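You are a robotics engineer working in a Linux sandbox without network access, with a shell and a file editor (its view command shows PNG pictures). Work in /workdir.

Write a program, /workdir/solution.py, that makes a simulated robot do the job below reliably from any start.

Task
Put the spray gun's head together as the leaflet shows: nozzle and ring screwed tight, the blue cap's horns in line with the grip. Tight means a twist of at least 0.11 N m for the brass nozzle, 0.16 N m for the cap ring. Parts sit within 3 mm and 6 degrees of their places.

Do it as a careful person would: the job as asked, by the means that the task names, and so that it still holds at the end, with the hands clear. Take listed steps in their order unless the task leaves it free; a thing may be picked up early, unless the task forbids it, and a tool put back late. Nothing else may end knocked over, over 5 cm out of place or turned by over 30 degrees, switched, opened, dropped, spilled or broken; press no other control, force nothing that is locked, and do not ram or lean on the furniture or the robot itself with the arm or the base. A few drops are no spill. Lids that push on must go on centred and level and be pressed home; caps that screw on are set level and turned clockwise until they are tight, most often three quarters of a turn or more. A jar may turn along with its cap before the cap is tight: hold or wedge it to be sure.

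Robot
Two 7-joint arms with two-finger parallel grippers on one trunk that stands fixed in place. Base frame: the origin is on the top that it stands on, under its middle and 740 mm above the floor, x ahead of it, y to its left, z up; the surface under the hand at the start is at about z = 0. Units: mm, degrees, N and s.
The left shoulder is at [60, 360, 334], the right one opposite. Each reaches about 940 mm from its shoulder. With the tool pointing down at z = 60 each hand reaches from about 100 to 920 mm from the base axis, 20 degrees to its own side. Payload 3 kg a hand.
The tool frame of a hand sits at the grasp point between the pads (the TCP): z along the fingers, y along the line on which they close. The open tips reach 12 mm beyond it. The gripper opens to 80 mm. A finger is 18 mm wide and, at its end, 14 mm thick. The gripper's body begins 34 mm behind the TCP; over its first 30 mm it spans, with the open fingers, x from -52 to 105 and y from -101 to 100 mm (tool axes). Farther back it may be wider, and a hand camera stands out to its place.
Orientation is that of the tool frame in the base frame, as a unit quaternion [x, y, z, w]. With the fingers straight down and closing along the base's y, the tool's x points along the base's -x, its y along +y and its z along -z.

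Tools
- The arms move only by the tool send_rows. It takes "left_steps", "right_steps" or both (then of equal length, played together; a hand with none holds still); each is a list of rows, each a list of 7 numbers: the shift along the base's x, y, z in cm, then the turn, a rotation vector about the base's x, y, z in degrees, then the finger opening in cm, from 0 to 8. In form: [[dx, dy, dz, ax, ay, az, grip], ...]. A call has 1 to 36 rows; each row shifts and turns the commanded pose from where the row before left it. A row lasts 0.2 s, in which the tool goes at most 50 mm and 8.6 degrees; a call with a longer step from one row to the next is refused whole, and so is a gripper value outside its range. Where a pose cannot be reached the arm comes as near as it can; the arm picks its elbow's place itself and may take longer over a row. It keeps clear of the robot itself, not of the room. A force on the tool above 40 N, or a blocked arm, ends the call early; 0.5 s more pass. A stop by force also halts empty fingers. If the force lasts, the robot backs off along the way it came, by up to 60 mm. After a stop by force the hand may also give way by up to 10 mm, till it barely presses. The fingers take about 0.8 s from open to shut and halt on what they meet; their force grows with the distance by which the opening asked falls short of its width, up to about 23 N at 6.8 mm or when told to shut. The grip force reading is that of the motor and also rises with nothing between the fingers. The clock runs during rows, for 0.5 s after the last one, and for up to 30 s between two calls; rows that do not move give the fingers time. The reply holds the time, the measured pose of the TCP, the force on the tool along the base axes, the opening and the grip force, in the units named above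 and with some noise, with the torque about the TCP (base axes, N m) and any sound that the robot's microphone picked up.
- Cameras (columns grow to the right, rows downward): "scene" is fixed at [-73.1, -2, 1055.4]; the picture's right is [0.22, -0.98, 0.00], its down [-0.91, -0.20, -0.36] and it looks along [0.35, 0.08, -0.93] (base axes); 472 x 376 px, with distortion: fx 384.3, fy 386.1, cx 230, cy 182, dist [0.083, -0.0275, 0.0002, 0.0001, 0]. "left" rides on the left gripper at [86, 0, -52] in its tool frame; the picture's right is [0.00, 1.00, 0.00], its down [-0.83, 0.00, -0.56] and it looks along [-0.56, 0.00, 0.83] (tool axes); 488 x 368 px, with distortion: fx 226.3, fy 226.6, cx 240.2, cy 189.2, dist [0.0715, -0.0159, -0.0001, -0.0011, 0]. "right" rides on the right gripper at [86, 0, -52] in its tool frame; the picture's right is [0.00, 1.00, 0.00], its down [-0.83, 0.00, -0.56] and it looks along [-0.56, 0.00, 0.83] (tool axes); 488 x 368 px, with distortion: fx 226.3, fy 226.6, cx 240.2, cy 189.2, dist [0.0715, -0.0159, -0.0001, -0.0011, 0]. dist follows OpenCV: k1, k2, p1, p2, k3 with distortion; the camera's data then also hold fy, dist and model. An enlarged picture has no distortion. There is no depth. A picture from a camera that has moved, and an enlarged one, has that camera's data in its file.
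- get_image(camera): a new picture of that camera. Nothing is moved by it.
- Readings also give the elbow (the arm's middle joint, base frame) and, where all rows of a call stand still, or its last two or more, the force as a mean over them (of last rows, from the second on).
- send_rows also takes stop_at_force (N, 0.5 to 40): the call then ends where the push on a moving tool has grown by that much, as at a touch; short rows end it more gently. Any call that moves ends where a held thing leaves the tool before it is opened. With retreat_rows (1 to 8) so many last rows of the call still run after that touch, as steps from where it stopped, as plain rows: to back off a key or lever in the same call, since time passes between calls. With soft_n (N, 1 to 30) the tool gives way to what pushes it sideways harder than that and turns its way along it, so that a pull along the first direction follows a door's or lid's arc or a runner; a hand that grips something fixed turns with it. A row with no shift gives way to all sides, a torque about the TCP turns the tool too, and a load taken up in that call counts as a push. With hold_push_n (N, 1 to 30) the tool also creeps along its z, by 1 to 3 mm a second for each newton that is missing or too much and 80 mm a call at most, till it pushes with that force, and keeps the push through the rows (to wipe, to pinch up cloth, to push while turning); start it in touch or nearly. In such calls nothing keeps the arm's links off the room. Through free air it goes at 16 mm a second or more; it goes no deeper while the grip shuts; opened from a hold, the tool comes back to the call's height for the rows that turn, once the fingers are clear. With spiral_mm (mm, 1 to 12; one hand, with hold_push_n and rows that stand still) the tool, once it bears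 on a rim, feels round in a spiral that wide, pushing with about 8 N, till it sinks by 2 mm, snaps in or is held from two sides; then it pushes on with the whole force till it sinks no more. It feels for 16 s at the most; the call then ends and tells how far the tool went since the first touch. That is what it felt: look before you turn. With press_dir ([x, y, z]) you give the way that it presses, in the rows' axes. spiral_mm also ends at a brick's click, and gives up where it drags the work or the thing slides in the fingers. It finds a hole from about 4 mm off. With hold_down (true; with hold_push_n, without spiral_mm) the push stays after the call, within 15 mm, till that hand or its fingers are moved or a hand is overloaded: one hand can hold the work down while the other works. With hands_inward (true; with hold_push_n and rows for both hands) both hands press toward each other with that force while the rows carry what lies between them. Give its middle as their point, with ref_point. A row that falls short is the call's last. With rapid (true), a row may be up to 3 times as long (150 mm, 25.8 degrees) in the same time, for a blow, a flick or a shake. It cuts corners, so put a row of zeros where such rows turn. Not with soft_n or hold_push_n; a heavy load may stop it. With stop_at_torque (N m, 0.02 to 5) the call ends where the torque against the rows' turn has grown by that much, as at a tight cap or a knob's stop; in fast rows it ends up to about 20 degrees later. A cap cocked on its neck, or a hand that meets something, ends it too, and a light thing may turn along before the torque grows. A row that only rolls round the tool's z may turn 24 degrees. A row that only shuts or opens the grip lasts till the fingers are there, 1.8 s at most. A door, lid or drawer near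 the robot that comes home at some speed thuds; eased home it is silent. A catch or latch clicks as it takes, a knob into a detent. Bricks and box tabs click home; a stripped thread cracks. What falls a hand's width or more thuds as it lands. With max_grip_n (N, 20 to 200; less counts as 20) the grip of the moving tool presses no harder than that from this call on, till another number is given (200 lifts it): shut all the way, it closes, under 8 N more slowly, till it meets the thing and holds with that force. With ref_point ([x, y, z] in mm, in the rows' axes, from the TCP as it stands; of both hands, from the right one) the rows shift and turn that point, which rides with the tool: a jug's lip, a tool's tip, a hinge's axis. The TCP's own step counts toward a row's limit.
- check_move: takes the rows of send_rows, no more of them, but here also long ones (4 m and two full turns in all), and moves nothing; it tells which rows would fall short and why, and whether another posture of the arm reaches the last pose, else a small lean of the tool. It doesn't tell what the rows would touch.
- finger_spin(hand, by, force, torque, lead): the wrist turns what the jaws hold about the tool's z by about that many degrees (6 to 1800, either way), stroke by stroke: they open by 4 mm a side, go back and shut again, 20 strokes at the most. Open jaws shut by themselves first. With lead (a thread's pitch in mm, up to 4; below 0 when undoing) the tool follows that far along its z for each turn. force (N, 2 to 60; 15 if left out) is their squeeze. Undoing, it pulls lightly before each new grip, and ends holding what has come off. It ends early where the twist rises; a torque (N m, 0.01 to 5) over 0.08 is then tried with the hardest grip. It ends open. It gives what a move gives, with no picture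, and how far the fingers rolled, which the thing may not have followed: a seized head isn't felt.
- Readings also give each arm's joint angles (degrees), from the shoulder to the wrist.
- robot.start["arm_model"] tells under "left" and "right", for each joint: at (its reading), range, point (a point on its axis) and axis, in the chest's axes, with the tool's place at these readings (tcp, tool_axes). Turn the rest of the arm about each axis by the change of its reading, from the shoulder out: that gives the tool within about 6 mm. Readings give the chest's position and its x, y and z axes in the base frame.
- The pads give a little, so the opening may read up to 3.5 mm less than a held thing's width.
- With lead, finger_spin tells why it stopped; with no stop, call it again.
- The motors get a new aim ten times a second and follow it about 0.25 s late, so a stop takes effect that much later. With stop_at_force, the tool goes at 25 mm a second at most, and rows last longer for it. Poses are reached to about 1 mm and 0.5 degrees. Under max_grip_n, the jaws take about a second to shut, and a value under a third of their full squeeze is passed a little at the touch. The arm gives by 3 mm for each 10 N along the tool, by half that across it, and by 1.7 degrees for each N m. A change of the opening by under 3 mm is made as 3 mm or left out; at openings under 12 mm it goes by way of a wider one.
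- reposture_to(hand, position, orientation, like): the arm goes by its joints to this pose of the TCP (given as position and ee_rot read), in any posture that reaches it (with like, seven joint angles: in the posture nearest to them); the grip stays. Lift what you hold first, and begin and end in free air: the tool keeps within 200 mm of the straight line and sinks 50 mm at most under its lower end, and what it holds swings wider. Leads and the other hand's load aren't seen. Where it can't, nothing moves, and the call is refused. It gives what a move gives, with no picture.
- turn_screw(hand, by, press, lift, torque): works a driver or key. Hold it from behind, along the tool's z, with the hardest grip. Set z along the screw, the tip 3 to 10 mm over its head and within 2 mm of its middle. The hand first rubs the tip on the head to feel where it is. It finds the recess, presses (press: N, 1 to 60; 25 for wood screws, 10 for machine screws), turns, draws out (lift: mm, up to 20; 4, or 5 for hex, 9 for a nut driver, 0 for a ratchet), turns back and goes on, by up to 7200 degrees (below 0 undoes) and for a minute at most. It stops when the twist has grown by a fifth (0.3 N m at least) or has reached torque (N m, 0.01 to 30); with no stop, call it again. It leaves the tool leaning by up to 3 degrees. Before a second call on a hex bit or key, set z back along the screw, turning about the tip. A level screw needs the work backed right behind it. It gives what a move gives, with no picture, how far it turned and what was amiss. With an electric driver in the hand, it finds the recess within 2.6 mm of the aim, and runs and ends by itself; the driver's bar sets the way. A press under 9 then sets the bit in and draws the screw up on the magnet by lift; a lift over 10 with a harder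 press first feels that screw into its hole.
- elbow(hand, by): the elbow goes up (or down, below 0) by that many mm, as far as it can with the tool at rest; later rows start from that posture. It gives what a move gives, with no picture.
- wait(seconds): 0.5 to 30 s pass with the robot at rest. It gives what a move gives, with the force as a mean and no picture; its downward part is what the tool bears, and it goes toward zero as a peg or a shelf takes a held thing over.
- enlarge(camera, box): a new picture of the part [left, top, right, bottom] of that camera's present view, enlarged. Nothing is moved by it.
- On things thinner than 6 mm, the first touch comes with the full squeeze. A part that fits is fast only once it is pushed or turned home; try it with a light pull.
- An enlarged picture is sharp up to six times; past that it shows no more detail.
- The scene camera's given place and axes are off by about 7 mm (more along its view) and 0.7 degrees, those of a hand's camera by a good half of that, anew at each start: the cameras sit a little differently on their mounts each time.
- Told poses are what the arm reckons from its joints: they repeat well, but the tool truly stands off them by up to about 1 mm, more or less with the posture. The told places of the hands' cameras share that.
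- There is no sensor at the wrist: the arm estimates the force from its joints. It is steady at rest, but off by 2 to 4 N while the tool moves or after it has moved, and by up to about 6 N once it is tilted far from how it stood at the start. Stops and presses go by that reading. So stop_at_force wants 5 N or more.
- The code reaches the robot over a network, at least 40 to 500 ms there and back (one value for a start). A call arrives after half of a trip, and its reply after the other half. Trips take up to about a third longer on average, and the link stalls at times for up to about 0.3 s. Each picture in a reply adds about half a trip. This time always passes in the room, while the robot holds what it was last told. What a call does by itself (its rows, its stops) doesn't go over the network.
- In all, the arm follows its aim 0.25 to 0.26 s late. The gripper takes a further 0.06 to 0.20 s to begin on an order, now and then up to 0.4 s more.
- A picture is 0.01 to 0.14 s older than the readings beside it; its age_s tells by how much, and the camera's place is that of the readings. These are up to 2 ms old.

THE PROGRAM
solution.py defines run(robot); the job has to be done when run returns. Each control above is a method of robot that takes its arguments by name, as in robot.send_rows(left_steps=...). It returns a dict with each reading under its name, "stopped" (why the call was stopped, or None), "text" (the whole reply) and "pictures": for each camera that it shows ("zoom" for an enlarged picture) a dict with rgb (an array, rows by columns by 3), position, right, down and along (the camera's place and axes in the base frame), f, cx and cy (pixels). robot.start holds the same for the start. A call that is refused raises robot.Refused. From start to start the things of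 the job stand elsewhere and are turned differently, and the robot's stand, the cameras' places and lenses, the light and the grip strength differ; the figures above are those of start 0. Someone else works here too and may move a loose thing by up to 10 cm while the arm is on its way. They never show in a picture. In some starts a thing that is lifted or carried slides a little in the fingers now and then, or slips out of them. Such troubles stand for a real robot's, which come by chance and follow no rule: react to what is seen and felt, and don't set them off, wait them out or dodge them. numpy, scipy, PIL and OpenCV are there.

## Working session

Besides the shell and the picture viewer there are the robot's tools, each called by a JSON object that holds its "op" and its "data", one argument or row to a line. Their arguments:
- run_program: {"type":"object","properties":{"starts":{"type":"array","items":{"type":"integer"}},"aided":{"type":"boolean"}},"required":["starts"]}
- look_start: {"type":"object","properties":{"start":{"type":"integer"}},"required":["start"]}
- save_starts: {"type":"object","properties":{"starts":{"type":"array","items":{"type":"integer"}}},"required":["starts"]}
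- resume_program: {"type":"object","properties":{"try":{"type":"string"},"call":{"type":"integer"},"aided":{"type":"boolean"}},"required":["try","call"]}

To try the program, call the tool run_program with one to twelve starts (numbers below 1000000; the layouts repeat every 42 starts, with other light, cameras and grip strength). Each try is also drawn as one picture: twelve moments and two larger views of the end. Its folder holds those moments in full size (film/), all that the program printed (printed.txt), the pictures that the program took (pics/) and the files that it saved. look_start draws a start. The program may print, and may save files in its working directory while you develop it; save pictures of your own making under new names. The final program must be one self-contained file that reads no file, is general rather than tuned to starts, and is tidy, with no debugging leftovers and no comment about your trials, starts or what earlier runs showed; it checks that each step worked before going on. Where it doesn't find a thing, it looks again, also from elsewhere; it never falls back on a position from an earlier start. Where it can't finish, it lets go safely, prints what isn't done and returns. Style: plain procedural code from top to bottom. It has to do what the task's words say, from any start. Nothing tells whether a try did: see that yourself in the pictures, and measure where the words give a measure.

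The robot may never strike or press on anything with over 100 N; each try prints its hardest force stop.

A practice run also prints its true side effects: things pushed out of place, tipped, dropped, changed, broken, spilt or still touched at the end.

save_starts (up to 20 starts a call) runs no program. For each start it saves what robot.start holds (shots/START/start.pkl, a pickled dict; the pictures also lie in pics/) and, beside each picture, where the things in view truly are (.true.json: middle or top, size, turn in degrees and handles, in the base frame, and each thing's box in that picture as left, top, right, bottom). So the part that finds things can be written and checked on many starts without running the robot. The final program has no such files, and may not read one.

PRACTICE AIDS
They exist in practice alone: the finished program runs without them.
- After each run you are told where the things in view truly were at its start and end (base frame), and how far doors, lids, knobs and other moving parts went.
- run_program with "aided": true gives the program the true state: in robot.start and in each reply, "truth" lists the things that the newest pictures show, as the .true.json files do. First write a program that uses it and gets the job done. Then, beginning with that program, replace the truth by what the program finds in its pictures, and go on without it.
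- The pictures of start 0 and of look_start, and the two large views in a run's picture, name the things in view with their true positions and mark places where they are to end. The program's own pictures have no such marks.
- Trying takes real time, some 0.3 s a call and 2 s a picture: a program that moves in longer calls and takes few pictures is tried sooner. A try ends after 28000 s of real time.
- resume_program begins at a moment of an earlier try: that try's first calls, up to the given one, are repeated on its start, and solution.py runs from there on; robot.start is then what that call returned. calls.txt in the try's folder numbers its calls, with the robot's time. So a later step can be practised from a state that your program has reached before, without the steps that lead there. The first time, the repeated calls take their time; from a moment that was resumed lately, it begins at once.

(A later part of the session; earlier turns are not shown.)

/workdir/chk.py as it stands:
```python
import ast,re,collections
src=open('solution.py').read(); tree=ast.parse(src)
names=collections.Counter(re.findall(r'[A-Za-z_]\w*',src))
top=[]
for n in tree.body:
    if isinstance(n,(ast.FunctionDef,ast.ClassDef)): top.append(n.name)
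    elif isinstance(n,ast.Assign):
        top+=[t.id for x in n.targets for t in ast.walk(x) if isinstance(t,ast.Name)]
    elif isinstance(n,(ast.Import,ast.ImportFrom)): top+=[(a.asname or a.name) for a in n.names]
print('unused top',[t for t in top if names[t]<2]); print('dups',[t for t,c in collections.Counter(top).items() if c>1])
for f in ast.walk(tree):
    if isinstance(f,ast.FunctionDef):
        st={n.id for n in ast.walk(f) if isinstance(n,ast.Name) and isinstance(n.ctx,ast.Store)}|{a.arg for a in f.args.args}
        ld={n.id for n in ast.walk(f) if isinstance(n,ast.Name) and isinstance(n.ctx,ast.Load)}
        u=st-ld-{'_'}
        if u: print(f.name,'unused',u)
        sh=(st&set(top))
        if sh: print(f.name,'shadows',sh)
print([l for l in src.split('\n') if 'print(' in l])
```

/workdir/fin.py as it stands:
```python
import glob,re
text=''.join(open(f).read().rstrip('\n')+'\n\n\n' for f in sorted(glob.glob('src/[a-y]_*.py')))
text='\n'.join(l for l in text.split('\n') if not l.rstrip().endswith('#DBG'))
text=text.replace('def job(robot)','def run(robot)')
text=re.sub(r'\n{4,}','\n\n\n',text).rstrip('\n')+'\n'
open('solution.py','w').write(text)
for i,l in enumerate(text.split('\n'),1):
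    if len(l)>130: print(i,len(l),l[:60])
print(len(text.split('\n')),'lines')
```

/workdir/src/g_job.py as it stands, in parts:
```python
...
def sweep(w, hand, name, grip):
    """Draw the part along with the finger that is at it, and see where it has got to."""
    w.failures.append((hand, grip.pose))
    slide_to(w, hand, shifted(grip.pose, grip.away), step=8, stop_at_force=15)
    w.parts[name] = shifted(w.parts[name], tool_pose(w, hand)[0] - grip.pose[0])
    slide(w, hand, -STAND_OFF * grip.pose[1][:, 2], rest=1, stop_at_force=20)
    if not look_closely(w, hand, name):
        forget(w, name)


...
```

```bash
cd /workdir && sed -i 's/slide_to(w, hand, shifted(grip.pose, grip.away), step=8, stop_at_force=15)/slide_to(w, hand, shifted(grip.pose, grip.away), step=8, stop_at_force=28)/' src/g_job.py && python3 fin.py && python3 chk.py && python3 -m py_compile solution.py && sed -n 1,760p solution.py
```

```text
2172 lines
unused top ['run']
dups []
['            print(f"The {name}: {setback}. Beginning again.")', '        print("The head is together: nozzle and ring are tight, and the horns are in line with the grip.")', '        print(f"Stopping: {trouble}. Not done: {\', \'.join(to_do)}.")']
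"""Assemble the spray gun's head: seal, nozzle, baffle, air cap, cap ring.

Lengths are in mm, angles in degrees. A pose is a pair (position, rotation matrix)
in the base frame. A part's own frame has its origin in the middle of its lower
face and z along its axis.
"""
import itertools
from types import SimpleNamespace

import cv2
import numpy as np
from scipy.sparse.csgraph import dijkstra
from scipy.spatial import ConvexHull
from scipy.spatial.transform import Rotation

HANDS = ("left", "right")
ORDER = ("seal", "nozzle", "baffle", "cap", "ring")
# How high a part's lower face is over the head's face: once it is set on, and once it is home.
SET_ON = {"seal": 0.0, "nozzle": 12.0, "baffle": 0.0, "cap": 9.0, "ring": -1.0}
HOME = {"seal": 0.0, "nozzle": 9.0, "baffle": 0.0, "cap": 9.0, "ring": -5.4}
# The height of a part's lower face at which it meets its tightest place on the way down.
ENTRY = {"seal": 16.0, "nozzle": 16.0, "baffle": 20.0, "cap": 20.0, "ring": 15.0}
# How far each may sit off its place on the head, sideways and in height.
PLAY = {"head": (0.01, 0.01, 0.01), "seal": (0.15, 0.15, 0.2), "nozzle": (0.1, 0.1, 0.3), "baffle": (0.4, 0.4, 0.2),
        "cap": (0.5, 0.5, 0.2), "ring": (0.2, 0.2, 0.4)}
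# The tilts of a part's axis at which it lies still on a level surface.
RESTING_TILTS = {"seal": (0, 90), "nozzle": (0, 90, 120), "baffle": (0, 90), "cap": (0, 96), "ring": (0, 90, 180)}
REVERSIBLE = ("seal", "baffle")
EX, EY, EZ = np.eye(3)
DOWN = np.diag([-1.0, 1.0, -1.0])


class Trouble(Exception):
    """The job cannot go on; the text says why."""


class Setback(Exception):
    """A step did not work out and is to be begun again; the text says which."""


# ---------------------------------------------------------------- geometry

def unit(v):
    v = np.asarray(v, float)
    return v / np.maximum(np.linalg.norm(v, axis=-1, keepdims=True), 1e-9)


def turn(vector):
    return Rotation.from_rotvec(vector, degrees=True).as_matrix()


def rotvec(matrix):
    return Rotation.from_matrix(matrix).as_rotvec(degrees=True)


def angle(a, b):
    return np.degrees(np.arccos(np.clip(np.sum(unit(a) * unit(b), -1), -1, 1)))


def swing(a, b):
    """The shortest rotation that takes direction a to direction b."""
    normal = np.cross(a, b)
    if np.linalg.norm(normal) < 1e-6:
        normal = np.cross(a, [0.6, 0.48, 0.64])
    return turn(unit(normal) * angle(a, b))


def compose(a, b):
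    return a[0] + a[1] @ b[0], a[1] @ b[1]


def inverse(a):
    return -a[1].T @ a[0], a[1].T


def shifted(pose, shift):
    return pose[0] + shift, pose[1]


def leaning(yaw, lean):
    """Fingers down, turned by yaw; a positive lean lowers the camera's side."""
    return turn(EZ * yaw) @ DOWN @ turn(-EY * lean)


# ---------------------------------------------------------------- arm and room model

def box_balls(low, high, radius):
    """Balls (x, y, z, radius) that line the inside of a box."""
    low, high = np.minimum(low, high) + radius, np.maximum(low, high) - radius
    counts = np.ceil((high - low) / (1.8 * radius)).astype(int) + 1
    return np.array([[*(low + (high - low) * np.array(i) / np.maximum(counts - 1, 1)), radius]
                     for i in itertools.product(*map(range, counts))
                     if any(k in (0, n - 1) for k, n in zip(i, counts))])


def line_balls(a, b, radius):
    count = int(np.linalg.norm(np.subtract(b, a)) / radius) + 2
    return np.c_[np.linspace(a, b, count), np.full(count, radius)]


HAND_BALLS = np.vstack([
    box_balls((-32, -102, -100), (32, 102, -35), 13), box_balls((-53, -17, -85), (-30, 17, -41), 9),
    [[94, 0, -64, 23], [0, 75, -125, 32], [0, -75, -125, 32]], line_balls((35, 0, -95), (80, 0, -72), 12),
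    line_balls((0, 0, -130), (0, 0, -170), 47)])
# The room round the hand that the robot keeps free of its own feet.
GUARD_BALLS = np.array([(x, side * y, z, radius) for side in (1, -1) for x, y, z, radius in (
    (1, 80, -51, 53), (0, 25, -65, 55), (-14, 83, -113, 45), (92, 6, -62, 42), (0, 0, -140, 70), (-52, 15, -46, 29),
    (-12, 51, 8, 28))], float)
PAD_BALLS = box_balls((-9, 0, -5), (9, 14, 12), 3.5)
SHANK_BALLS = np.vstack([box_balls((-10.5, 12, -37), (10.5, 28, -18), 7), box_balls((-9.5, 8, -20), (9.5, 21, -4), 6)])


def finger_balls(width):
    one = np.vstack([PAD_BALLS, SHANK_BALLS]) + [0, width / 2, 0, 0]
    return np.vstack([one, one * [1, -1, 1, 1]])


def place_balls(balls, position, rotation):
    """Balls carried by one pose or by a stack of poses."""
    centres = balls[:, :3] @ np.swapaxes(rotation, -1, -2) + np.asarray(position)[..., None, :]
    return np.concatenate([centres, np.broadcast_to(balls[:, 3:], centres.shape[:-1] + (1,))], -1)


def make_arm(start, hand):
    """The arm's joints, and balls that cover its links, at the readings of the start.

    blocked collects the postures at which the arm has met something.
    """
    told = start["arm_model"][hand]
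    chest, axes = np.array(start["chest position"]), np.array(start["chest axes"]).T
    point = np.array(told["point"]) @ axes.T + chest
    axis = unit(np.array(told["axis"]) @ axes.T)
    tool = np.array(told["tcp"]) @ axes.T + chest, Rotation.from_matrix(axes @ np.array(told["tool_axes"]).T).as_matrix()
    shoulder, elbow, wrist = point[1], point[3], point[4]
    along = axis[4] * np.sign(axis[4] @ (wrist - elbow))
    aside = -np.sign(shoulder[1]) * axis[5]
    links = {
        1: np.vstack([line_balls(shoulder - 65 * axis[1], shoulder + 65 * axis[1], 62),
                      line_balls(shoulder, point[2] - 60 * unit(point[2] - shoulder), 62)]),
        2: line_balls(elbow - 55 * axis[3], elbow + 55 * axis[3], 58),
        4: np.vstack([line_balls(wrist - 350 * along, wrist - 210 * along, 58),
                      line_balls(wrist - 190 * along + 65 * aside, wrist + 85 * aside, 42),
                      line_balls(wrist, wrist + 45 * aside, 55)]),
        5: line_balls(tool[0] - 190 * tool[1][:, 2], tool[0] - 245 * tool[1][:, 2], 48)}
    return SimpleNamespace(at=np.array(told["at"]), range=np.array(told["range"]), point=point, axis=axis,
                           tool=tool, links=links, foot=shoulder * [1, 1, 0], blocked=[])


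def joint_motions(arm, joints):
    """How each link is displaced at these joint angles (a stack of them)."""
    position, rotation = np.zeros((len(joints), 3)), np.tile(np.eye(3), (len(joints), 1, 1))
    motions = []
    for j in range(7):
        step = turn((joints[:, j, None] - arm.at[j]) * arm.axis[j])
        position = position + np.einsum("nij,nj->ni", rotation, arm.point[j] - step @ arm.point[j])
        rotation = rotation @ step
        motions.append((position, rotation))
    return motions


def tool_poses(arm, motions):
    position, rotation = motions[6]
    return position + rotation @ arm.tool[0], rotation @ arm.tool[1]


def solve_joints(arm, positions, rotations, joints, rounds=40, centring=0.25):
    """Damped least squares from the given joints; also tells which poses were reached."""
    joints = np.array(joints, float)
    low, high = arm.range.T + [[3], [-3]]
    for k in range(rounds + 1):
        motions = joint_motions(arm, joints)
        position, rotation = tool_poses(arm, motions)
        error = np.c_[(positions - position) / 300, np.radians(rotvec(rotations @ rotation.transpose(0, 2, 1)))]
        if k == rounds:
            return joints, np.linalg.norm(error, axis=1) < 0.005
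        axes = np.stack([m[1] @ a for m, a in zip(motions, arm.axis)], 1)
        points = np.stack([m[0] + m[1] @ p for m, p in zip(motions, arm.point)], 1)
        jacobian_t = np.concatenate([np.cross(axes, position[:, None] - points) / 300, axes], 2)
        jacobian = jacobian_t.transpose(0, 2, 1)
        away = np.clip(1 - (joints - low) / 35, 0, 1) ** 2 - np.clip(1 - (high - joints) / 35, 0, 1) ** 2
        bias = away * (centring if k < rounds - 6 else 0.0)
        wanted = error - np.einsum("nij,nj->ni", jacobian, bias)
        step = bias + (jacobian_t @ np.linalg.solve(jacobian @ jacobian_t + 0.002 * np.eye(6), wanted[..., None]))[..., 0]
        step *= np.minimum(1, 0.5 / np.maximum(np.abs(step).max(1, keepdims=True), 1e-9))
        joints = np.clip(joints + np.degrees(step), low, high)


def link_balls(arm, motions):
    return np.concatenate([place_balls(balls, *motions[j]) for j, balls in arm.links.items()], 1)


def box_distance(points, low, high):
    over = np.maximum(np.subtract(low, points), points - high)
    return np.linalg.norm(np.maximum(over, 0), axis=-1) + np.minimum(over.max(-1), 0)


def rod_distance(points, a, b, radius):
    """Distance to a flat-ended cylinder from a to b."""
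    length = np.linalg.norm(np.subtract(b, a))
    axis = np.subtract(b, a) / length
    offset = points - a
    along = offset @ axis
    radial = np.sqrt(np.maximum(np.sum(offset ** 2, -1) - along ** 2, 0)) - radius
    axial = np.abs(along - length / 2) - length / 2
    return np.hypot(np.maximum(radial, 0), np.maximum(axial, 0)) + np.minimum(np.maximum(radial, axial), 0)


def solids_distance(points, solids):
    """Distance to the nearest of some boxes (low, high) and cylinders (a, b, radius)."""
    return np.min([(box_distance if len(s) == 2 else rod_distance)(points, *s) for s in solids], 0)


def local(points, pose):
    return (points - pose[0]) @ pose[1]


# The gun's frame: origin in the middle of the head's face, y toward the grip.
HEAD_HEIGHT = 149.0
GUN_SOLIDS = [((0, 0, -130), (0, 0, 0), 19), ((0, 0, -70), (0, 0, -48), 27), ((-9, 15, -62), (9, 107, -26)),
              ((0, 0, -82), (0, 162, -118), 19), ((0, -15, -28), (0, -46, -38), 9), ((0, -44, -37), (0, -62, -42), 22),
              ((0, -60, -41), (0, -114, -58), 30), ((15, -14, -130), (58, 14, -44))]
PLATE = (-50, -60, -HEAD_HEIGHT), (50, 140, -130)
MAST_SOLIDS = [((0, 0, 0), (0, 0, 50), 51), ((-75, -28, 45), (68, 28, 100)), ((-12, 0, 60), (-95, 0, 1000), 20)]
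BOARD_SIZE = np.array([230.0, 560.0, 9.0])
# The leaflet's frame: origin in the middle of its lower edge, z up its face, x into it.
LEAFLET_SIZE = np.array([420.0, 297.0])
LEAFLET_LEAN = 27.0
WALL_BEYOND_BOARD = 415.0
OFF_THE_TABLE = [((-1500, -1500, -5), (-375, 1500, 0)), ((WALL_BEYOND_BOARD, -1500, 0), (1500, 1500, 10))]
# The studio lamp that hangs over the table's right end: its near lower corner in the board's frame, and its box.
LAMP_CORNER = np.array([-25.0, -850, 400]), turn(EZ * -36) @ turn(EY * -10)
LAMP_BOX = (0, -850, 0), (380, 0, 900)


def foot_solids(arm):
    return [(arm.foot, arm.foot + 300 * EZ, 60), (arm.foot, arm.foot + 40 * EZ, 70),
            (arm.foot + [-155, -98, 0], arm.foot + [30, 98, 18]), (arm.foot + [-155, -70, 0], arm.foot + [10, 70, 95])]


def beside_board(w, points):
    """How far the points lie outside the board's outline; below zero within it."""
    return (np.abs(local(points, w.board)[..., :2]) - BOARD_SIZE[:2] / 2).max(-1)


def ground_level(w, points, margin):
    """The height of the table, the board or the stand's plate under the points, each taken wider by the margin."""
    on_plate = box_distance(local(points, w.gun)[..., :2], PLATE[0][:2], PLATE[1][:2]) < margin
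    return np.where(on_plate, HEAD_HEIGHT + PLATE[1][2], np.where(beside_board(w, points) < margin, BOARD_SIZE[2], 0))


def ground_gap(w, balls):
    """Least distance of the balls from the table, the work board and the stand's plate."""
    points = balls[..., :3]
    gap = points[..., 2]
    if w.gun is not None:
        gap = np.min([gap, box_distance(local(points, w.board), -BOARD_SIZE / 2, BOARD_SIZE / 2),
                      box_distance(local(points, w.gun), *PLATE)], 0)
    return (gap - balls[..., 3]).min(-1)


def gun_gap(w, balls):
    if w.gun is None:
        return (balls[..., 2] - balls[..., 3]).min(-1) - 200
    stack = ((0, 0, 0), (0, 0, w.stack_top), w.stack_radius)
    return (solids_distance(local(balls[..., :3], w.gun), GUN_SOLIDS + [stack]) - balls[..., 3]).min(-1)


def room_gap(w, balls):
    """Least distance of the balls from the mast, the lamp, the leaflet and the wall behind it."""
    points = balls[..., :3]
    gaps = [solids_distance(points, MAST_SOLIDS), points[..., 0] + 330]
    if w.gun is None:
        gaps += [box_distance(points, (100, -2000, 380), (900, -660, 2000)), 650 - points[..., 0]]
    else:
        gaps += [box_distance(local(points - w.board[0], LAMP_CORNER), *LAMP_BOX) - 20,
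                 w.board[0][0] + WALL_BEYOND_BOARD - points[..., 0]]
    if w.leaflet is None:
        gaps.append(box_distance(points, (380, -900, 0), (900, 900, 275)))
    else:
        half, height = LEAFLET_SIZE[0] / 2 + 10, LEAFLET_SIZE[1] + 8
        gaps.append(box_distance(local(points, w.leaflet), (-3, -half, -150), (200, half, height)))
    return (np.min(gaps, 0) - balls[..., 3]).min(-1)


def feet_gap(w, positions, rotations):
    """How much nearer to its feet the robot would let the hand come from these poses."""
    guard = place_balls(GUARD_BALLS, positions, rotations)
    feet = [(arm.foot + [5, -7, -200], arm.foot + [5, -7, 139], 68) for arm in w.arms.values()]
    return (solids_distance(guard[..., :3], feet) - guard[..., 3]).min(-1)


def balls_gap(a, b):
    apart = np.sum(a[..., :3] ** 2, -1)[..., None] + np.sum(b[..., :3] ** 2, -1)[..., None, :] \
        - 2 * a[..., :3] @ np.swapaxes(b[..., :3], -1, -2)
    return (np.sqrt(np.maximum(apart, 0)) - a[..., 3:] - b[..., None, :, 3]).min((-1, -2))


def joints_of(w, hand):
    return np.array(w.reading[hand + "_joint angles"])


def other(hand):
    return HANDS[1 - HANDS.index(hand)]


def own_slack(w, hand, joints, extra=None):
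    """By how much postures clear the room, and by how much the robot's feet and shoulder, beyond the margins kept.

    The balls in extra (fingers, a held part) ride on the tool and are to travel freely.
    """
    arm = w.arms[hand]
    motions = joint_motions(arm, joints)
    tool = tool_poses(arm, motions)
    links, body = link_balls(arm, motions), place_balls(HAND_BALLS, *tool)
    room = [ground_gap(w, links) - 20, gun_gap(w, links) - 15, room_gap(w, links) - 12, room_gap(w, body) - 8]
    room += [np.abs(joints - blocked)[:, :4].max(1) - 15 for blocked in arm.blocked]
    if extra is not None:
        body = np.concatenate([body, place_balls(extra, *tool)], 1)
        room += [ground_gap(w, body) - 45, gun_gap(w, body) - 14, room_gap(w, body) - 14]
    front = np.concatenate([links[:, -len(arm.links[5]) - 3:], body], 1)
    own = [balls_gap(front, links[:, :len(arm.links[1])]) - 28, feet_gap(w, *tool) - 9]
    own += [(solids_distance(front[..., :3], foot_solids(each)) - front[..., 3]).min(-1) - 33 for each in w.arms.values()]
    return np.min(room, 0), np.min(own, 0)


def partner_slack(w, hand, joints, partner_joints):
< truncated lines 331-459 >
...shape that is only some straight edges."""
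    return make_shape([(0, 0), (0.1, 0), (0, 0.1)], (), lines=lines, round_=False)


def top_rim(low, high):
    """The four upper edges of a box."""
    corners = [(x, y, high[2]) for x, y in (low[:2], (low[0], high[1]), high[:2], (high[0], low[1]))]
    return wire_shape(list(zip(corners, corners[1:] + corners[:1])))


def horn(side):
    return np.array([(x, side * y, z) for z, inner, outer in ((24.0, 6.0, 12.0), (35.8, 9.4, 11.8))
                     for x, y in ((-3.5, inner), (3.5, inner), (3.5, outer), (-3.5, outer))])


SHAPES = {
    "seal": make_shape([(6.2, 0.3), (7, 0), (8.9, 0), (9.25, 0.35), (9.25, 8.6), (8.85, 9), (6.95, 9), (6.2, 8.3)],
                       (0, 3, 4, 5, 6, 7)),
    "nozzle": make_shape([(0, 16), (6.1, 10), (6.1, 0), (9.6, 0), (9.6, 10.5), (8.9, 11), (2.1, 21.7), (1.7, 24), (0, 24)],
                         (2, 3, 4, 7)),
    "baffle": make_shape([(10.25, 0), (16.45, 0), (16.45, 8.3), (15.8, 9), (10.9, 9), (10.25, 8.1)], (0, 1, 2, 4, 5)),
    "cap": make_shape([(3.9, 22), (10.5, 19), (10.5, 0), (16.45, 0), (16.45, 3), (13.45, 3), (13.45, 22.3), (12, 24), (3.9, 24)],
                      (2, 3, 4, 5, 7, 8), (horn(1), horn(-1)), round_=False),
    "ring": make_shape([(14, 18), (18.3, 18), (18.3, 0), (22.2, 0), (22.2, 19), (21, 21), (14.8, 21), (14, 20.2)],
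                       (2, 3, 4, 5, 7)),
    "head": make_shape([(0, -40), (18.95, -40), (18.95, -16), (18.95, -14), (18, -13), (18, -1), (17, 0), (6, 0), (6, 15),
                        (4.6, 16), (1.2, 16), (1.2, 22.5), (0.5, 27), (0, 27)], (2, 6, 9)),
    "board": top_rim(-BOARD_SIZE / 2, BOARD_SIZE / 2),
}


# Edges of an open finger's pad that the hand's own camera sees; y counts from the pad's face.
PAD_EDGES = np.array([[(8.75, 9.4, -4.1), (8.75, 9.4, 7.3)], [(-6.2, 8, -5.5), (7.2, 8, -5.5)],
                      [(-8.75, 1, -5.1), (-8.75, 7, -5.1)], [(8.25, 2, 10.4), (8.25, 7.5, 10.4)],
                      [(-8.75, 0, -4.4), (-8.75, 0, -0.1)]])
# Boxes that cover a finger: half its width, from and to which y beyond the pad's face, from and to which z.
FINGER_BOXES = ((9.5, -0.3, 15, -6.2, 11.6), (12, 7, 30, -40, -5))


def inside(shape, points):
    rows = np.clip((points[..., 2] - shape.bottom) * 10 + 10.5, 0, shape.solid.shape[0] - 1).astype(int)
    columns = np.minimum(np.hypot(points[..., 0], points[..., 1]) * 10 + 0.5, shape.solid.shape[1] - 1).astype(int)
    within = shape.solid[rows, columns] > 0
    for planes in shape.planes:
        within |= (points @ planes[:, :3].T + planes[:, 3]).max(-1) < -0.2
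    return within


def hidden(shape, points, eye):
    """Which points the shape hides from the eye; all in the shape's frame."""
    reach = np.r_[0.6:6:0.6, 6:50:1.5]
    return inside(shape, points[:, None] + unit(eye - points)[:, None] * reach[:, None]).any(1)


def shape_edges(shape, eye, spacing):
    """Points on the edges that the eye sees, with the edges' directions; in the shape's frame."""
    points, tangents, lines = [], [], list(shape.lines)
    for radius, z in shape.rims:
        a = np.linspace(0, 2 * np.pi, max(int(2 * np.pi * radius / spacing), 6), endpoint=False)
        points.append(np.c_[radius * np.cos(a), radius * np.sin(a), np.full_like(a, z)])
        tangents.append(np.c_[-np.sin(a), np.cos(a), 0 * a])
    distance, bearing = max(np.hypot(eye[0], eye[1]), 1e-6), np.arctan2(eye[1], eye[0])
    for (r0, z0), (r1, z1) in zip(shape.outline, shape.outline[1:]):
        if z1 - z0 > 1.5:
            grazing = (r0 + (r1 - r0) / (z1 - z0) * (eye[2] - z0)) / distance
            for a in bearing + np.arccos(grazing) * np.array([1, -1]) if abs(grazing) < 1 else ():
                lines.append([(r * np.cos(a), r * np.sin(a), z) for r, z in ((r0, z0), (r1, z1))])
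    for a, b in np.array(lines).reshape(-1, 2, 3):
        count = int(np.linalg.norm(b - a) / spacing) + 1
        points.append(a + np.outer((np.arange(count) + 0.5) / count, b - a))
        tangents.append(np.tile(unit(b - a), (count, 1)))
    points, tangents = np.vstack(points), np.vstack(tangents)
    seen = ~hidden(shape, points, eye)
    return points[seen], tangents[seen]


def behind_box(points, eye, low, high):
    """Which points a box hides from the eye."""
    way = eye - points
    way = np.where(np.abs(way) < 1e-6, 1e-6, way)
    a, b = (np.minimum(low, high) - points) / way, (np.maximum(low, high) - points) / way
    enter, leave = np.minimum(a, b).max(-1), np.maximum(a, b).min(-1)
    return (enter < leave) & (leave > 0) & (enter < 1)


def behind_fingers(view, points):
    if view.tool is None:
        return np.zeros(points.shape[:-1], bool)
    points, eye, half = local(points, view.tool), local(view.pose[0], view.tool), view.width / 2
    return np.any([behind_box(points, eye, (-x, side * (half + inner), near), (x, side * (half + outer), far))
                   for side in (1, -1) for x, inner, outer, near, far in FINGER_BOXES], 0)


def make_view(picture, pose, tool=None, width=80.0):
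    """A picture without distortion, taken from the given camera pose."""
    rgb, focal = np.asarray(picture["rgb"]), float(picture["f"])
    lens = np.array([[focal, 0, picture["cx"]], [0, picture.get("fy", focal), picture["cy"]], [0, 0, 1]], float)
    if "dist" in picture:
        plain = lens.copy()
        plain[1, 1] = focal
        rgb = cv2.undistort(rgb, lens, np.array(picture["dist"], float), None, plain)
    return SimpleNamespace(rgb=rgb, focal=focal, centre=lens[:2, 2], pose=pose, tool=tool, width=width, slopes=None,
                           blurred={}, size=np.array(rgb.shape[1::-1]))


def project(view, points, pose=None):
    seen = local(np.asarray(points, float), pose or view.pose)
    return view.centre + view.focal * seen[..., :2] / np.maximum(seen[..., 2:], 1.0)


def rays(view, pixels):
    flat = (np.asarray(pixels, float) - view.centre) / view.focal
    return np.concatenate([flat, np.ones(flat.shape[:-1] + (1,))], -1) @ view.pose[1].T


def on_level(view, pixels, height):
    way = rays(view, pixels)
    return view.pose[0] + way * (height - view.pose[0][2]) / np.minimum(way[..., 2:], -1e-3)


def in_picture(view, pixels, border=3):
    return np.all((pixels >= border) & (pixels < view.size - border), -1)


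def sample(image, pixels):
    count = pixels[..., 0].size
    flat = np.resize(pixels.astype(np.float32), (count // 1024 + 1, 1024, 2))
    values = cv2.remap(image, flat, None, cv2.INTER_LINEAR, borderMode=cv2.BORDER_REPLICATE)
    return values.reshape((-1,) + image.shape[2:])[:count].reshape(pixels.shape[:-1] + image.shape[2:])


def slopes(view):
    """Per pixel: the colour gradient's products xx, xy and yy, in units of a faint edge."""
    if view.slopes is None:
        smooth = cv2.GaussianBlur(np.sqrt(view.rgb.astype(np.float32) + 4), (0, 0), 1.1)
        dx, dy = cv2.Sobel(smooth, -1, 1, 0) / 8, cv2.Sobel(smooth, -1, 0, 1) / 8
        products = np.dstack([(dx * dx).sum(2), (dx * dy).sum(2), (dy * dy).sum(2)])
        view.slopes = products / max(12 * np.median(products[..., 0] + products[..., 2]), 0.005)
    return view.slopes


def edge_strength(products, normals):
    """Edge strength across the normals less that along them, and the whole strength."""
    xx, xy, yy = np.moveaxis(products, -1, 0)
    nx, ny = np.moveaxis(normals, -1, 0)
    return (xx - yy) * (nx * nx - ny * ny) + 4 * xy * nx * ny, xx + yy


def visible_edges(view, shape, pose, spacing, covers=()):
    """Edge points (in the shape's frame) that show in the view, their pixels and normals there."""
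    points, tangents = shape_edges(shape, local(view.pose[0], pose), spacing)
    world = pose[0] + points @ pose[1].T
    pixels = project(view, world)
    along = unit(project(view, world + 0.05 * tangents @ pose[1].T) - pixels)
    keep = in_picture(view, pixels) & ~behind_fingers(view, world)
    for cover, cover_pose in covers:
        keep &= ~hidden(cover, local(world, cover_pose), local(view.pose[0], cover_pose))
    return points[keep], pixels[keep], along[keep, ::-1] * [1, -1]


def edge_scores(view, pixels, normals, blur):
    """How well each stack of pixels lies on edges across the normals, give or take blur pixels."""
    blur = max(round(blur), 1)
    if blur not in view.blurred:
        products = slopes(view)
        strength = products[..., :1] + products[..., 2:]
        view.blurred[blur] = cv2.GaussianBlur(products / (strength + 3), (0, 0), blur) * (1 + blur / 2)
    strength = edge_strength(sample(view.blurred[blur], pixels), normals)[0]
    return (np.clip(strength, -0.2, 1) * in_picture(view, pixels)).mean(-1)


def grid(*axes):
    return np.stack(np.meshgrid(*axes, indexing="ij"), -1).reshape(-1, len(axes))


def span(reach, step):
    return np.linspace(-reach, reach, 2 * int(np.ceil(reach / step)) + 1)


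def shift_scores(view, shape, pose, shifts, blur, count=90, covers=()):
    """How well the shape's edges show under each shift of the pose, give or take blur mm."""
    points, _, normals = visible_edges(view, shape, pose, blur, covers)
    if len(points) < 10:
        return np.zeros(len(shifts))
    some = np.linspace(0, len(points) - 1, min(count, len(points))).astype(int)
    pixels = project(view, pose[0] + points[some] @ pose[1].T + shifts[:, None])
    return edge_scores(view, pixels, normals[some], blur * view.focal / np.linalg.norm(pose[0] - view.pose[0]))


def best_shift(view, shape, pose, shifts, blur, count=90, covers=()):
    """The pose under that shift with which the shape's edges show best, and its score."""
    scores = shift_scores(view, shape, pose, shifts, blur, count, covers)
    return shifted(pose, shifts[scores.argmax()]), scores.max()


def match_edges(view, pixels, normals, reach):
    """For each model pixel, how far along its normal the best edge lies, and how good that is."""
    steps = np.arange(-np.ceil(reach) - 1, np.ceil(reach) + 1.1, 0.5)
    strength, whole = edge_strength(sample(slopes(view), pixels[:, None] + normals[:, None] * steps[:, None]), normals[:, None])
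    quality = np.maximum(strength, 0) ** 2 / (whole + 1e-6) / (whole + 1)
    peak = np.zeros_like(quality, bool)
    peak[:, 1:-1] = (strength[:, 1:-1] >= strength[:, :-2]) & (strength[:, 1:-1] > strength[:, 2:])
    merit = peak * quality * np.maximum(strength, 0) ** 0.15 * np.exp(-0.5 * (steps / (0.7 * reach)) ** 2)
    rows, best = np.arange(len(pixels)), np.clip(merit.argmax(1), 1, len(steps) - 2)
    before, at, after = (strength[rows, best + k] for k in (-1, 0, 1))
    offset = steps[best] + 0.25 * np.clip((after - before) / np.maximum(2 * at - before - after, 1e-6), -1, 1)
    return offset, quality[rows, best] * peak[rows, best]


def fit_edges(staging, spread, reaches=(3.0, 2.0, 1.2, 0.8, 0.5, 0.4), covers=(), spacing=0.8):
    """Adjust some numbers till the shapes' edges lie on those of the pictures.

    staging(numbers) lists (view, camera pose, shape, pose); the numbers start at zero and are
    trusted to about spread. Returns them and, per entry, the share of edges that was found.
    """
    spread = np.asarray(spread, float)
    numbers = np.zeros(len(spread))
    for reach in reaches:
        matches, shares = [], []
        for view, camera, shape, pose in staging(numbers):
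            slopes(view)
            view = SimpleNamespace(**{**vars(view), "pose": camera})
            points, pixels, normals = visible_edges(view, shape, pose, spacing, covers)
            if len(points) < 10:
                return numbers, np.zeros(1)
            scale = view.focal / np.linalg.norm(pose[0] - camera[0])
            offset, quality = match_edges(view, pixels, normals, max(reach * scale, 2.0))
            matches.append((points, pixels + normals * offset[:, None], normals, quality, max(0.4 * reach * scale, 0.7)))
            shares.append(np.mean(quality * (np.abs(offset) < max(0.4 * scale, 1.3))))

        def misses(values):
            return np.concatenate([np.sum((project(view, pose[0] + m[0] @ pose[1].T, camera) - m[1]) * m[2], 1) / m[4]
                                   for (view, camera, _, pose), m in zip(staging(values), matches)])

        miss = misses(numbers)
        jacobian = np.stack([(misses(numbers + 0.01 * e) - miss) / 0.01 for e in np.eye(len(numbers))], 1)
        quality, step = np.concatenate([m[3] for m in matches]), np.zeros(len(numbers))
        for _ in range(6):
            weighted = jacobian.T * quality / (1 + (miss + jacobian @ step) ** 2) / 4
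            step = -np.linalg.solve(weighted @ jacobian + np.diag(spread ** -2), weighted @ miss + numbers / spread ** 2)
        numbers = numbers + step
    return numbers, np.array(shares)


def nudged(pose, numbers, pivot=0.0):
    """The pose shifted by numbers[:3] and turned by numbers[3:] about its own axes, at a height on its z."""
    rotation = pose[1] @ turn(numbers[3:6])
    return pose[0] + numbers[:3] + pivot * (pose[1][:, 2] - rotation[:, 2]), rotation


def fit_pose(views, shape, pose, shift=(10, 10, 10), tilt=15.0, covers=(), **options):
    """Refine a pose from the edges in the views; returns it and the share of edges found."""
    def staging(numbers):
        return [(view, view.pose, shape, nudged(pose, numbers, shape.height / 2)) for view in views]

    numbers, shares = fit_edges(staging, [*shift, tilt, tilt, 0.01 if shape.round else 20], covers=covers, **options)
    return nudged(pose, numbers, shape.height / 2), shares.mean()


# ---------------------------------------------------------------- moving and taking pictures

STILL = np.zeros(3), np.zeros(3)


def act(w, control, **arguments):
    w.reading = getattr(w.robot, control)(**arguments)
    return w.reading


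def tool_pose(w, hand):
    return np.array(w.reading[hand + "_position"], float), Rotation.from_quat(w.reading[hand + "_ee_rot"]).as_matrix()


def width_of(w, hand):
    return w.reading[hand + "_width"]


def holding(w, hand):
    return hand in w.held and width_of(w, hand) > 2


def got_through(w, hand):
    """Whether the last move ran to its end. One that ended because the part slipped out is a setback."""
    if not w.reading["stopped"]:
        return True
    if hand in w.held:
        act(w, "wait", seconds=0.5)
        if not holding(w, hand):
            raise Setback("it has slipped out of the fingers")
    return False


def as_rows(w, hand, steps):
    return {hand + "_steps": [np.r_[np.divide(shift, 10), spin, w.grip[hand] / 10].tolist() for shift, spin in steps]}


def within_reach(w, hand, poses):
    """Whether the robot reckons that the hand gets through these poses from where it stands."""
    way = [tool_pose(w, hand), *poses]
    steps = [(b[0] - a[0], rotvec(b[1] @ a[1].T)) for a, b in zip(way, way[1:])]
    reply = w.robot.check_move(**as_rows(w, hand, steps))
    return "short by" not in reply["text"]


def send(w, hand, steps, **options):
    """Play (shift, turn) steps with the present grip order; tells whether all were played.
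```

```bash
cd /workdir && cp solution.py final_b.py && cp -r src src_051 && ls runs | tail -5
```

```text
046_start21
047_start172
048_start155
049_start21
050_start172
```

{"op": "run_program", "data": {
  "starts": [182,183,184,185,186,187,188,189,190,191,192,193],
  "aided": false
}}

```text
start 182: the program ran to its end; ended at 558 s after 221 calls; force stops 0; side effects: none; picture: runs/051_start182/film.png
truly, at the start (base frame, mm): nozzle seal middle [228.0, 82.0, 14.0], turned -102.0 degrees; air baffle middle [227.0, 151.0, 14.0], turned -20.0 degrees; air cap middle [230.0, -256.0, 27.0], turned 73.0 degrees; brass nozzle middle [358.0, -311.0, 18.0], turned 135.0 degrees; cap ring middle [410.0, -50.0, 20.0], turned -121.0 degrees; spray gun leaflet middle [573.0, -109.0, 133.0], turned -94.0 degrees; spray gun middle [310.0, -87.0, 93.0], turned -90.0 degrees; spray gun work board middle [330.0, -100.0, 5.0], turned -90.0 degrees
truly, at the end (base frame, mm): nozzle seal middle [310.0, -105.0, 153.0], turned 147.0 degrees; air baffle middle [310.0, -105.0, 154.0], turned -33.0 degrees; air cap middle [311.0, -105.0, 176.0], turned 91.0 degrees; brass nozzle middle [310.0, -105.0, 170.0], turned 137.0 degrees; cap ring middle [310.0, -105.0, 154.0], turned -153.0 degrees
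The head is together: nozzle and ring are tight, and the horns are in line with the grip.

start 183: the program ran to its end; ended at 530 s after 199 calls; force stops 0; side effects: none; picture: runs/051_start183/film.png
truly, at the start (base frame, mm): nozzle seal middle [232.0, 176.0, 14.0], turned -45.0 degrees; air baffle middle [223.0, 248.0, 14.0], turned -150.0 degrees; air cap middle [225.0, -41.0, 27.0], turned -77.0 degrees; brass nozzle middle [330.0, -207.0, 18.0], turned 136.0 degrees; cap ring middle [271.0, -307.0, 11.0], turned -1.0 degrees; spray gun leaflet middle [588.0, -35.0, 133.0], turned -83.0 degrees; spray gun middle [310.0, 13.0, 93.0], turned -90.0 degrees; spray gun work board middle [330.0, 0.0, 5.0], turned -90.0 degrees
truly, at the end (base frame, mm): air cap middle [310.0, -5.0, 176.0], turned -90.0 degrees; brass nozzle middle [310.0, -5.0, 170.0], turned -169.0 degrees; cap ring middle [310.0, -5.0, 154.0], turned 79.0 degrees
The seal: it is not where it was seen. Beginning again.
The head is together: nozzle and ring are tight, and the horns are in line with the grip.

start 184: the program ran to its end; ended at 647 s after 255 calls; force stops 0; side effects: none; picture: runs/051_start184/film.png
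truly, at the start (base frame, mm): nozzle seal middle [85.0, 193.0, 5.0], turned 112.0 degrees; air baffle middle [375.0, 406.0, 5.0], turned -29.0 degrees; air cap middle [259.0, -130.0, 27.0], turned 152.0 degrees; brass nozzle middle [219.0, 175.0, 18.0], turned -19.0 degrees; cap ring middle [302.0, -62.0, 20.0], turned -161.0 degrees; spray gun leaflet middle [617.0, 164.0, 133.0], turned -92.0 degrees; spray gun middle [310.0, 113.0, 93.0], turned -90.0 degrees; spray gun work board middle [330.0, 100.0, 5.0], turned -90.0 degrees
truly, at the end (base frame, mm): air baffle middle [310.0, 96.0, 154.0], turned 0.0 degrees; air cap middle [310.0, 95.0, 176.0], turned 87.0 degrees; brass nozzle middle [310.0, 95.0, 170.0], turned -24.0 degrees; cap ring middle [310.0, 95.0, 154.0], turned -163.0 degrees
The seal: it is not where it was seen. Beginning again.
The head is together: nozzle and ring are tight, and the horns are in line with the grip.

start 185: the program ran to its end; ended at 821 s after 309 calls; force stops 0; side effects: none; picture: runs/051_start185/film.png
truly, at the start (base frame, mm): nozzle seal middle [174.0, 192.0, 14.0], turned -175.0 degrees; air baffle middle [279.0, 216.0, 14.0], turned -112.0 degrees; air cap middle [330.0, -165.0, 27.0], turned -20.0 degrees; brass nozzle middle [235.0, -161.0, 18.0], turned -151.0 degrees; cap ring middle [148.0, -43.0, 16.0], turned -14.0 degrees; spray gun leaflet middle [532.0, -53.0, 133.0], turned -87.0 degrees; spray gun middle [260.0, 13.0, 93.0], turned -90.0 degrees
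truly, at the end (base frame, mm): nozzle seal middle [260.0, -5.0, 153.0], turned -153.0 degrees; air baffle middle [260.0, -5.0, 154.0], turned 179.0 degrees; air cap middle [260.0, -5.0, 176.0], turned 91.0 degrees; brass nozzle middle [260.0, -5.0, 170.0], turned -110.0 degrees; cap ring middle [260.0, -5.0, 154.0], turned 21.0 degrees
The nozzle: it is not where it was seen. Beginning again.
The head is together: nozzle and ring are tight, and the horns are in line with the grip.

start 186: the program ran to its end; ended at 714 s after 286 calls; force stops 0; side effects: none; picture: runs/051_start186/film.png
truly, at the start (base frame, mm): nozzle seal middle [219.0, 158.0, 14.0], turned -177.0 degrees; air baffle middle [234.0, 268.0, 14.0], turned -107.0 degrees; air cap middle [481.0, 123.0, 14.0], turned 77.0 degrees; brass nozzle middle [400.0, 101.0, 18.0], turned 166.0 degrees; cap ring middle [257.0, -265.0, 20.0], turned 13.0 degrees; spray gun leaflet middle [610.0, -43.0, 133.0], turned -87.0 degrees; spray gun middle [310.0, 13.0, 93.0], turned -90.0 degrees; spray gun work board middle [330.0, 0.0, 5.0], turned -90.0 degrees
truly, at the end (base frame, mm): air cap middle [310.0, -5.0, 176.0], turned -88.0 degrees; brass nozzle middle [310.0, -5.0, 170.0], turned -8.0 degrees; cap ring middle [310.0, -5.0, 154.0], turned 120.0 degrees
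The nozzle: it has slipped out of the fingers. Beginning again.
The nozzle: the fingers did not get round it. Beginning again.
The cap: the fingers did not get round it. Beginning again.
The cap: it has slipped out of the fingers. Beginning again.
The head is together: nozzle and ring are tight, and the horns are in line with the grip.

start 187: the program ran to its end; ended at 579 s after 200 calls; force stops 0; side effects: none; picture: runs/051_start187/film.png
truly, at the start (base frame, mm): nozzle seal middle [139.0, 44.0, 5.0], turned 74.0 degrees; air baffle middle [419.0, 3.0, 14.0], turned 94.0 degrees; air cap middle [417.0, 55.0, 27.0], turned 109.0 degrees; brass nozzle middle [167.0, 31.0, 9.0], turned -176.0 degrees; cap ring middle [334.0, -349.0, 16.0], turned 90.0 degrees; spray gun leaflet middle [600.0, -98.0, 133.0], turned -86.0 degrees
truly, at the end (base frame, mm): air cap middle [309.0, -55.0, 176.0], turned 90.0 degrees; brass nozzle middle [310.0, -55.0, 170.0], turned 12.0 degrees; cap ring middle [310.0, -55.0, 154.0], turned 172.0 degrees
The head is together: nozzle and ring are tight, and the horns are in line with the grip.

start 188: the program ran to its end; ended at 589 s after 242 calls; force stops 0; side effects: none; picture: runs/051_start188/film.png
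truly, at the start (base frame, mm): nozzle seal middle [171.0, 152.0, 5.0], turned 144.0 degrees; air baffle middle [228.0, 235.0, 14.0], turned -110.0 degrees; air cap middle [225.0, -184.0, 27.0], turned -54.0 degrees; brass nozzle middle [224.0, -271.0, 18.0], turned -160.0 degrees; cap ring middle [302.0, -298.0, 16.0], turned -157.0 degrees; spray gun leaflet middle [571.0, 50.0, 133.0], turned -88.0 degrees; spray gun middle [310.0, 13.0, 93.0], turned -90.0 degrees; spray gun work board middle [330.0, 0.0, 5.0], turned -90.0 degrees
truly, at the end (base frame, mm): air cap middle [309.0, -4.0, 176.0], turned -89.0 degrees; brass nozzle middle [310.0, -4.0, 170.0], turned -49.0 degrees; cap ring middle [310.0, -4.0, 154.0], turned 164.0 degrees
The seal: the fingers did not get round it. Beginning again.
The head is together: nozzle and ring are tight, and the horns are in line with the grip.

start 189: the program ran to its end; ended at 704 s after 256 calls; force stops 0; side effects: none; picture: runs/051_start189/film.png
truly, at the start (base frame, mm): air baffle middle [286.0, 393.0, 14.0], turned 7.0 degrees; air cap middle [196.0, -100.0, 18.0], turned -84.0 degrees; cap ring middle [379.0, -15.0, 20.0], turned -143.0 degrees; spray gun leaflet middle [595.0, 162.0, 133.0], turned -86.0 degrees; spray gun middle [310.0, 163.0, 93.0], turned -90.0 degrees
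truly, at the end (base frame, mm): nozzle seal middle [310.0, 145.0, 153.0], turned -166.0 degrees; air baffle middle [311.0, 146.0, 154.0], turned -146.0 degrees; air cap middle [311.0, 145.0, 176.0], turned 89.0 degrees; brass nozzle middle [310.0, 145.0, 170.0], turned 170.0 degrees; cap ring middle [310.0, 145.0, 154.0], turned -153.0 degrees
The head is together: nozzle and ring are tight, and the horns are in line with the grip.

start 190: the program ran to its end; ended at 567 s after 205 calls; force stops 0; side effects: none; picture: runs/051_start190/film.png
truly, at the start (base frame, mm): nozzle seal middle [141.0, 135.0, 5.0], turned -104.0 degrees; air baffle middle [448.0, 137.0, 13.0], turned -87.0 degrees; air cap middle [414.0, -103.0, 27.0], turned -110.0 degrees; brass nozzle middle [212.0, -51.0, 18.0], turned -89.0 degrees; cap ring middle [403.0, -242.0, 20.0], turned 77.0 degrees; spray gun leaflet middle [604.0, 4.0, 133.0], turned -83.0 degrees
truly, at the end (base frame, mm): air baffle middle [310.0, -5.0, 154.0], turned 114.0 degrees; air cap middle [309.0, -5.0, 176.0], turned -90.0 degrees; brass nozzle middle [310.0, -5.0, 170.0], turned 157.0 degrees; cap ring middle [310.0, -5.0, 154.0], turned 87.0 degrees
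The head is together: nozzle and ring are tight, and the horns are in line with the grip.

start 191: the program ran to its end; ended at 627 s after 257 calls; force stops 0; side effects: none; picture: runs/051_start191/film.png
truly, at the start (base frame, mm): nozzle seal middle [229.0, 202.0, 14.0], turned -112.0 degrees; air baffle middle [254.0, 286.0, 11.0], turned -66.0 degrees; air cap middle [397.0, -310.0, 18.0], turned -99.0 degrees; brass nozzle middle [206.0, 57.0, 9.0], turned 19.0 degrees; cap ring middle [418.0, 92.0, 20.0], turned -81.0 degrees; spray gun leaflet middle [620.0, 41.0, 133.0], turned -92.0 degrees
truly, at the end (base frame, mm): air cap middle [309.0, -4.0, 176.0], turned -91.0 degrees; cap ring middle [309.0, -4.0, 154.0], turned -130.0 degrees
The nozzle: it has slipped out of the fingers. Beginning again.
The head is together: nozzle and ring are tight, and the horns are in line with the grip.

start 192: the program ran to its end; ended at 807 s after 300 calls; force stops 0; side effects: none; picture: runs/051_start192/film.png
truly, at the start (base frame, mm): nozzle seal middle [157.0, -198.0, 9.0], turned 91.0 degrees; air baffle middle [221.0, -64.0, 11.0], turned -117.0 degrees; air cap middle [364.0, -541.0, 27.0], turned 34.0 degrees; brass nozzle middle [346.0, -309.0, 18.0], turned -155.0 degrees; cap ring middle [282.0, -642.0, 17.0], turned 18.0 degrees; spray gun leaflet middle [561.0, -347.0, 133.0], turned -89.0 degrees; spray gun middle [260.0, -337.0, 93.0], turned -90.0 degrees; spray gun work board middle [280.0, -350.0, 5.0], turned -90.0 degrees
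truly, at the end (base frame, mm): nozzle seal middle [260.0, -355.0, 153.0], turned -70.0 degrees; air baffle middle [260.0, -354.0, 154.0], turned -54.0 degrees; air cap middle [260.0, -354.0, 176.0], turned -90.0 degrees; brass nozzle middle [260.0, -355.0, 170.0], turned 106.0 degrees; cap ring middle [260.0, -355.0, 154.0], turned 83.0 degrees
The head is together: nozzle and ring are tight, and the horns are in line with the grip.

start 193: the program ran to its end; ended at 722 s after 320 calls; force stops 0; side effects: none; picture: runs/051_start193/film.png
truly, at the start (base frame, mm): nozzle seal middle [216.0, 144.0, 14.0], turned -68.0 degrees; air baffle middle [209.0, 266.0, 11.0], turned -27.0 degrees; air cap middle [335.0, -176.0, 27.0], turned 99.0 degrees; brass nozzle middle [214.0, -84.0, 18.0], turned -102.0 degrees; cap ring middle [418.0, -55.0, 20.0], turned -165.0 degrees; spray gun leaflet middle [570.0, -29.0, 133.0], turned -89.0 degrees
truly, at the end (base frame, mm): air baffle middle [310.0, -6.0, 154.0], turned -145.0 degrees; air cap middle [310.0, -5.0, 176.0], turned 91.0 degrees; brass nozzle middle [310.0, -5.0, 170.0], turned 37.0 degrees; cap ring middle [310.0, -5.0, 154.0], turned -108.0 degrees
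The seal: it has slipped out of the fingers. Beginning again.
The seal: it has slipped out of the fingers. Beginning again.
The baffle: it sits askew in the fingers. Beginning again.
The ring: the fingers did not get round it. Beginning again.
The head is together: nozzle and ring are tight, and the horns are in line with the grip.
```

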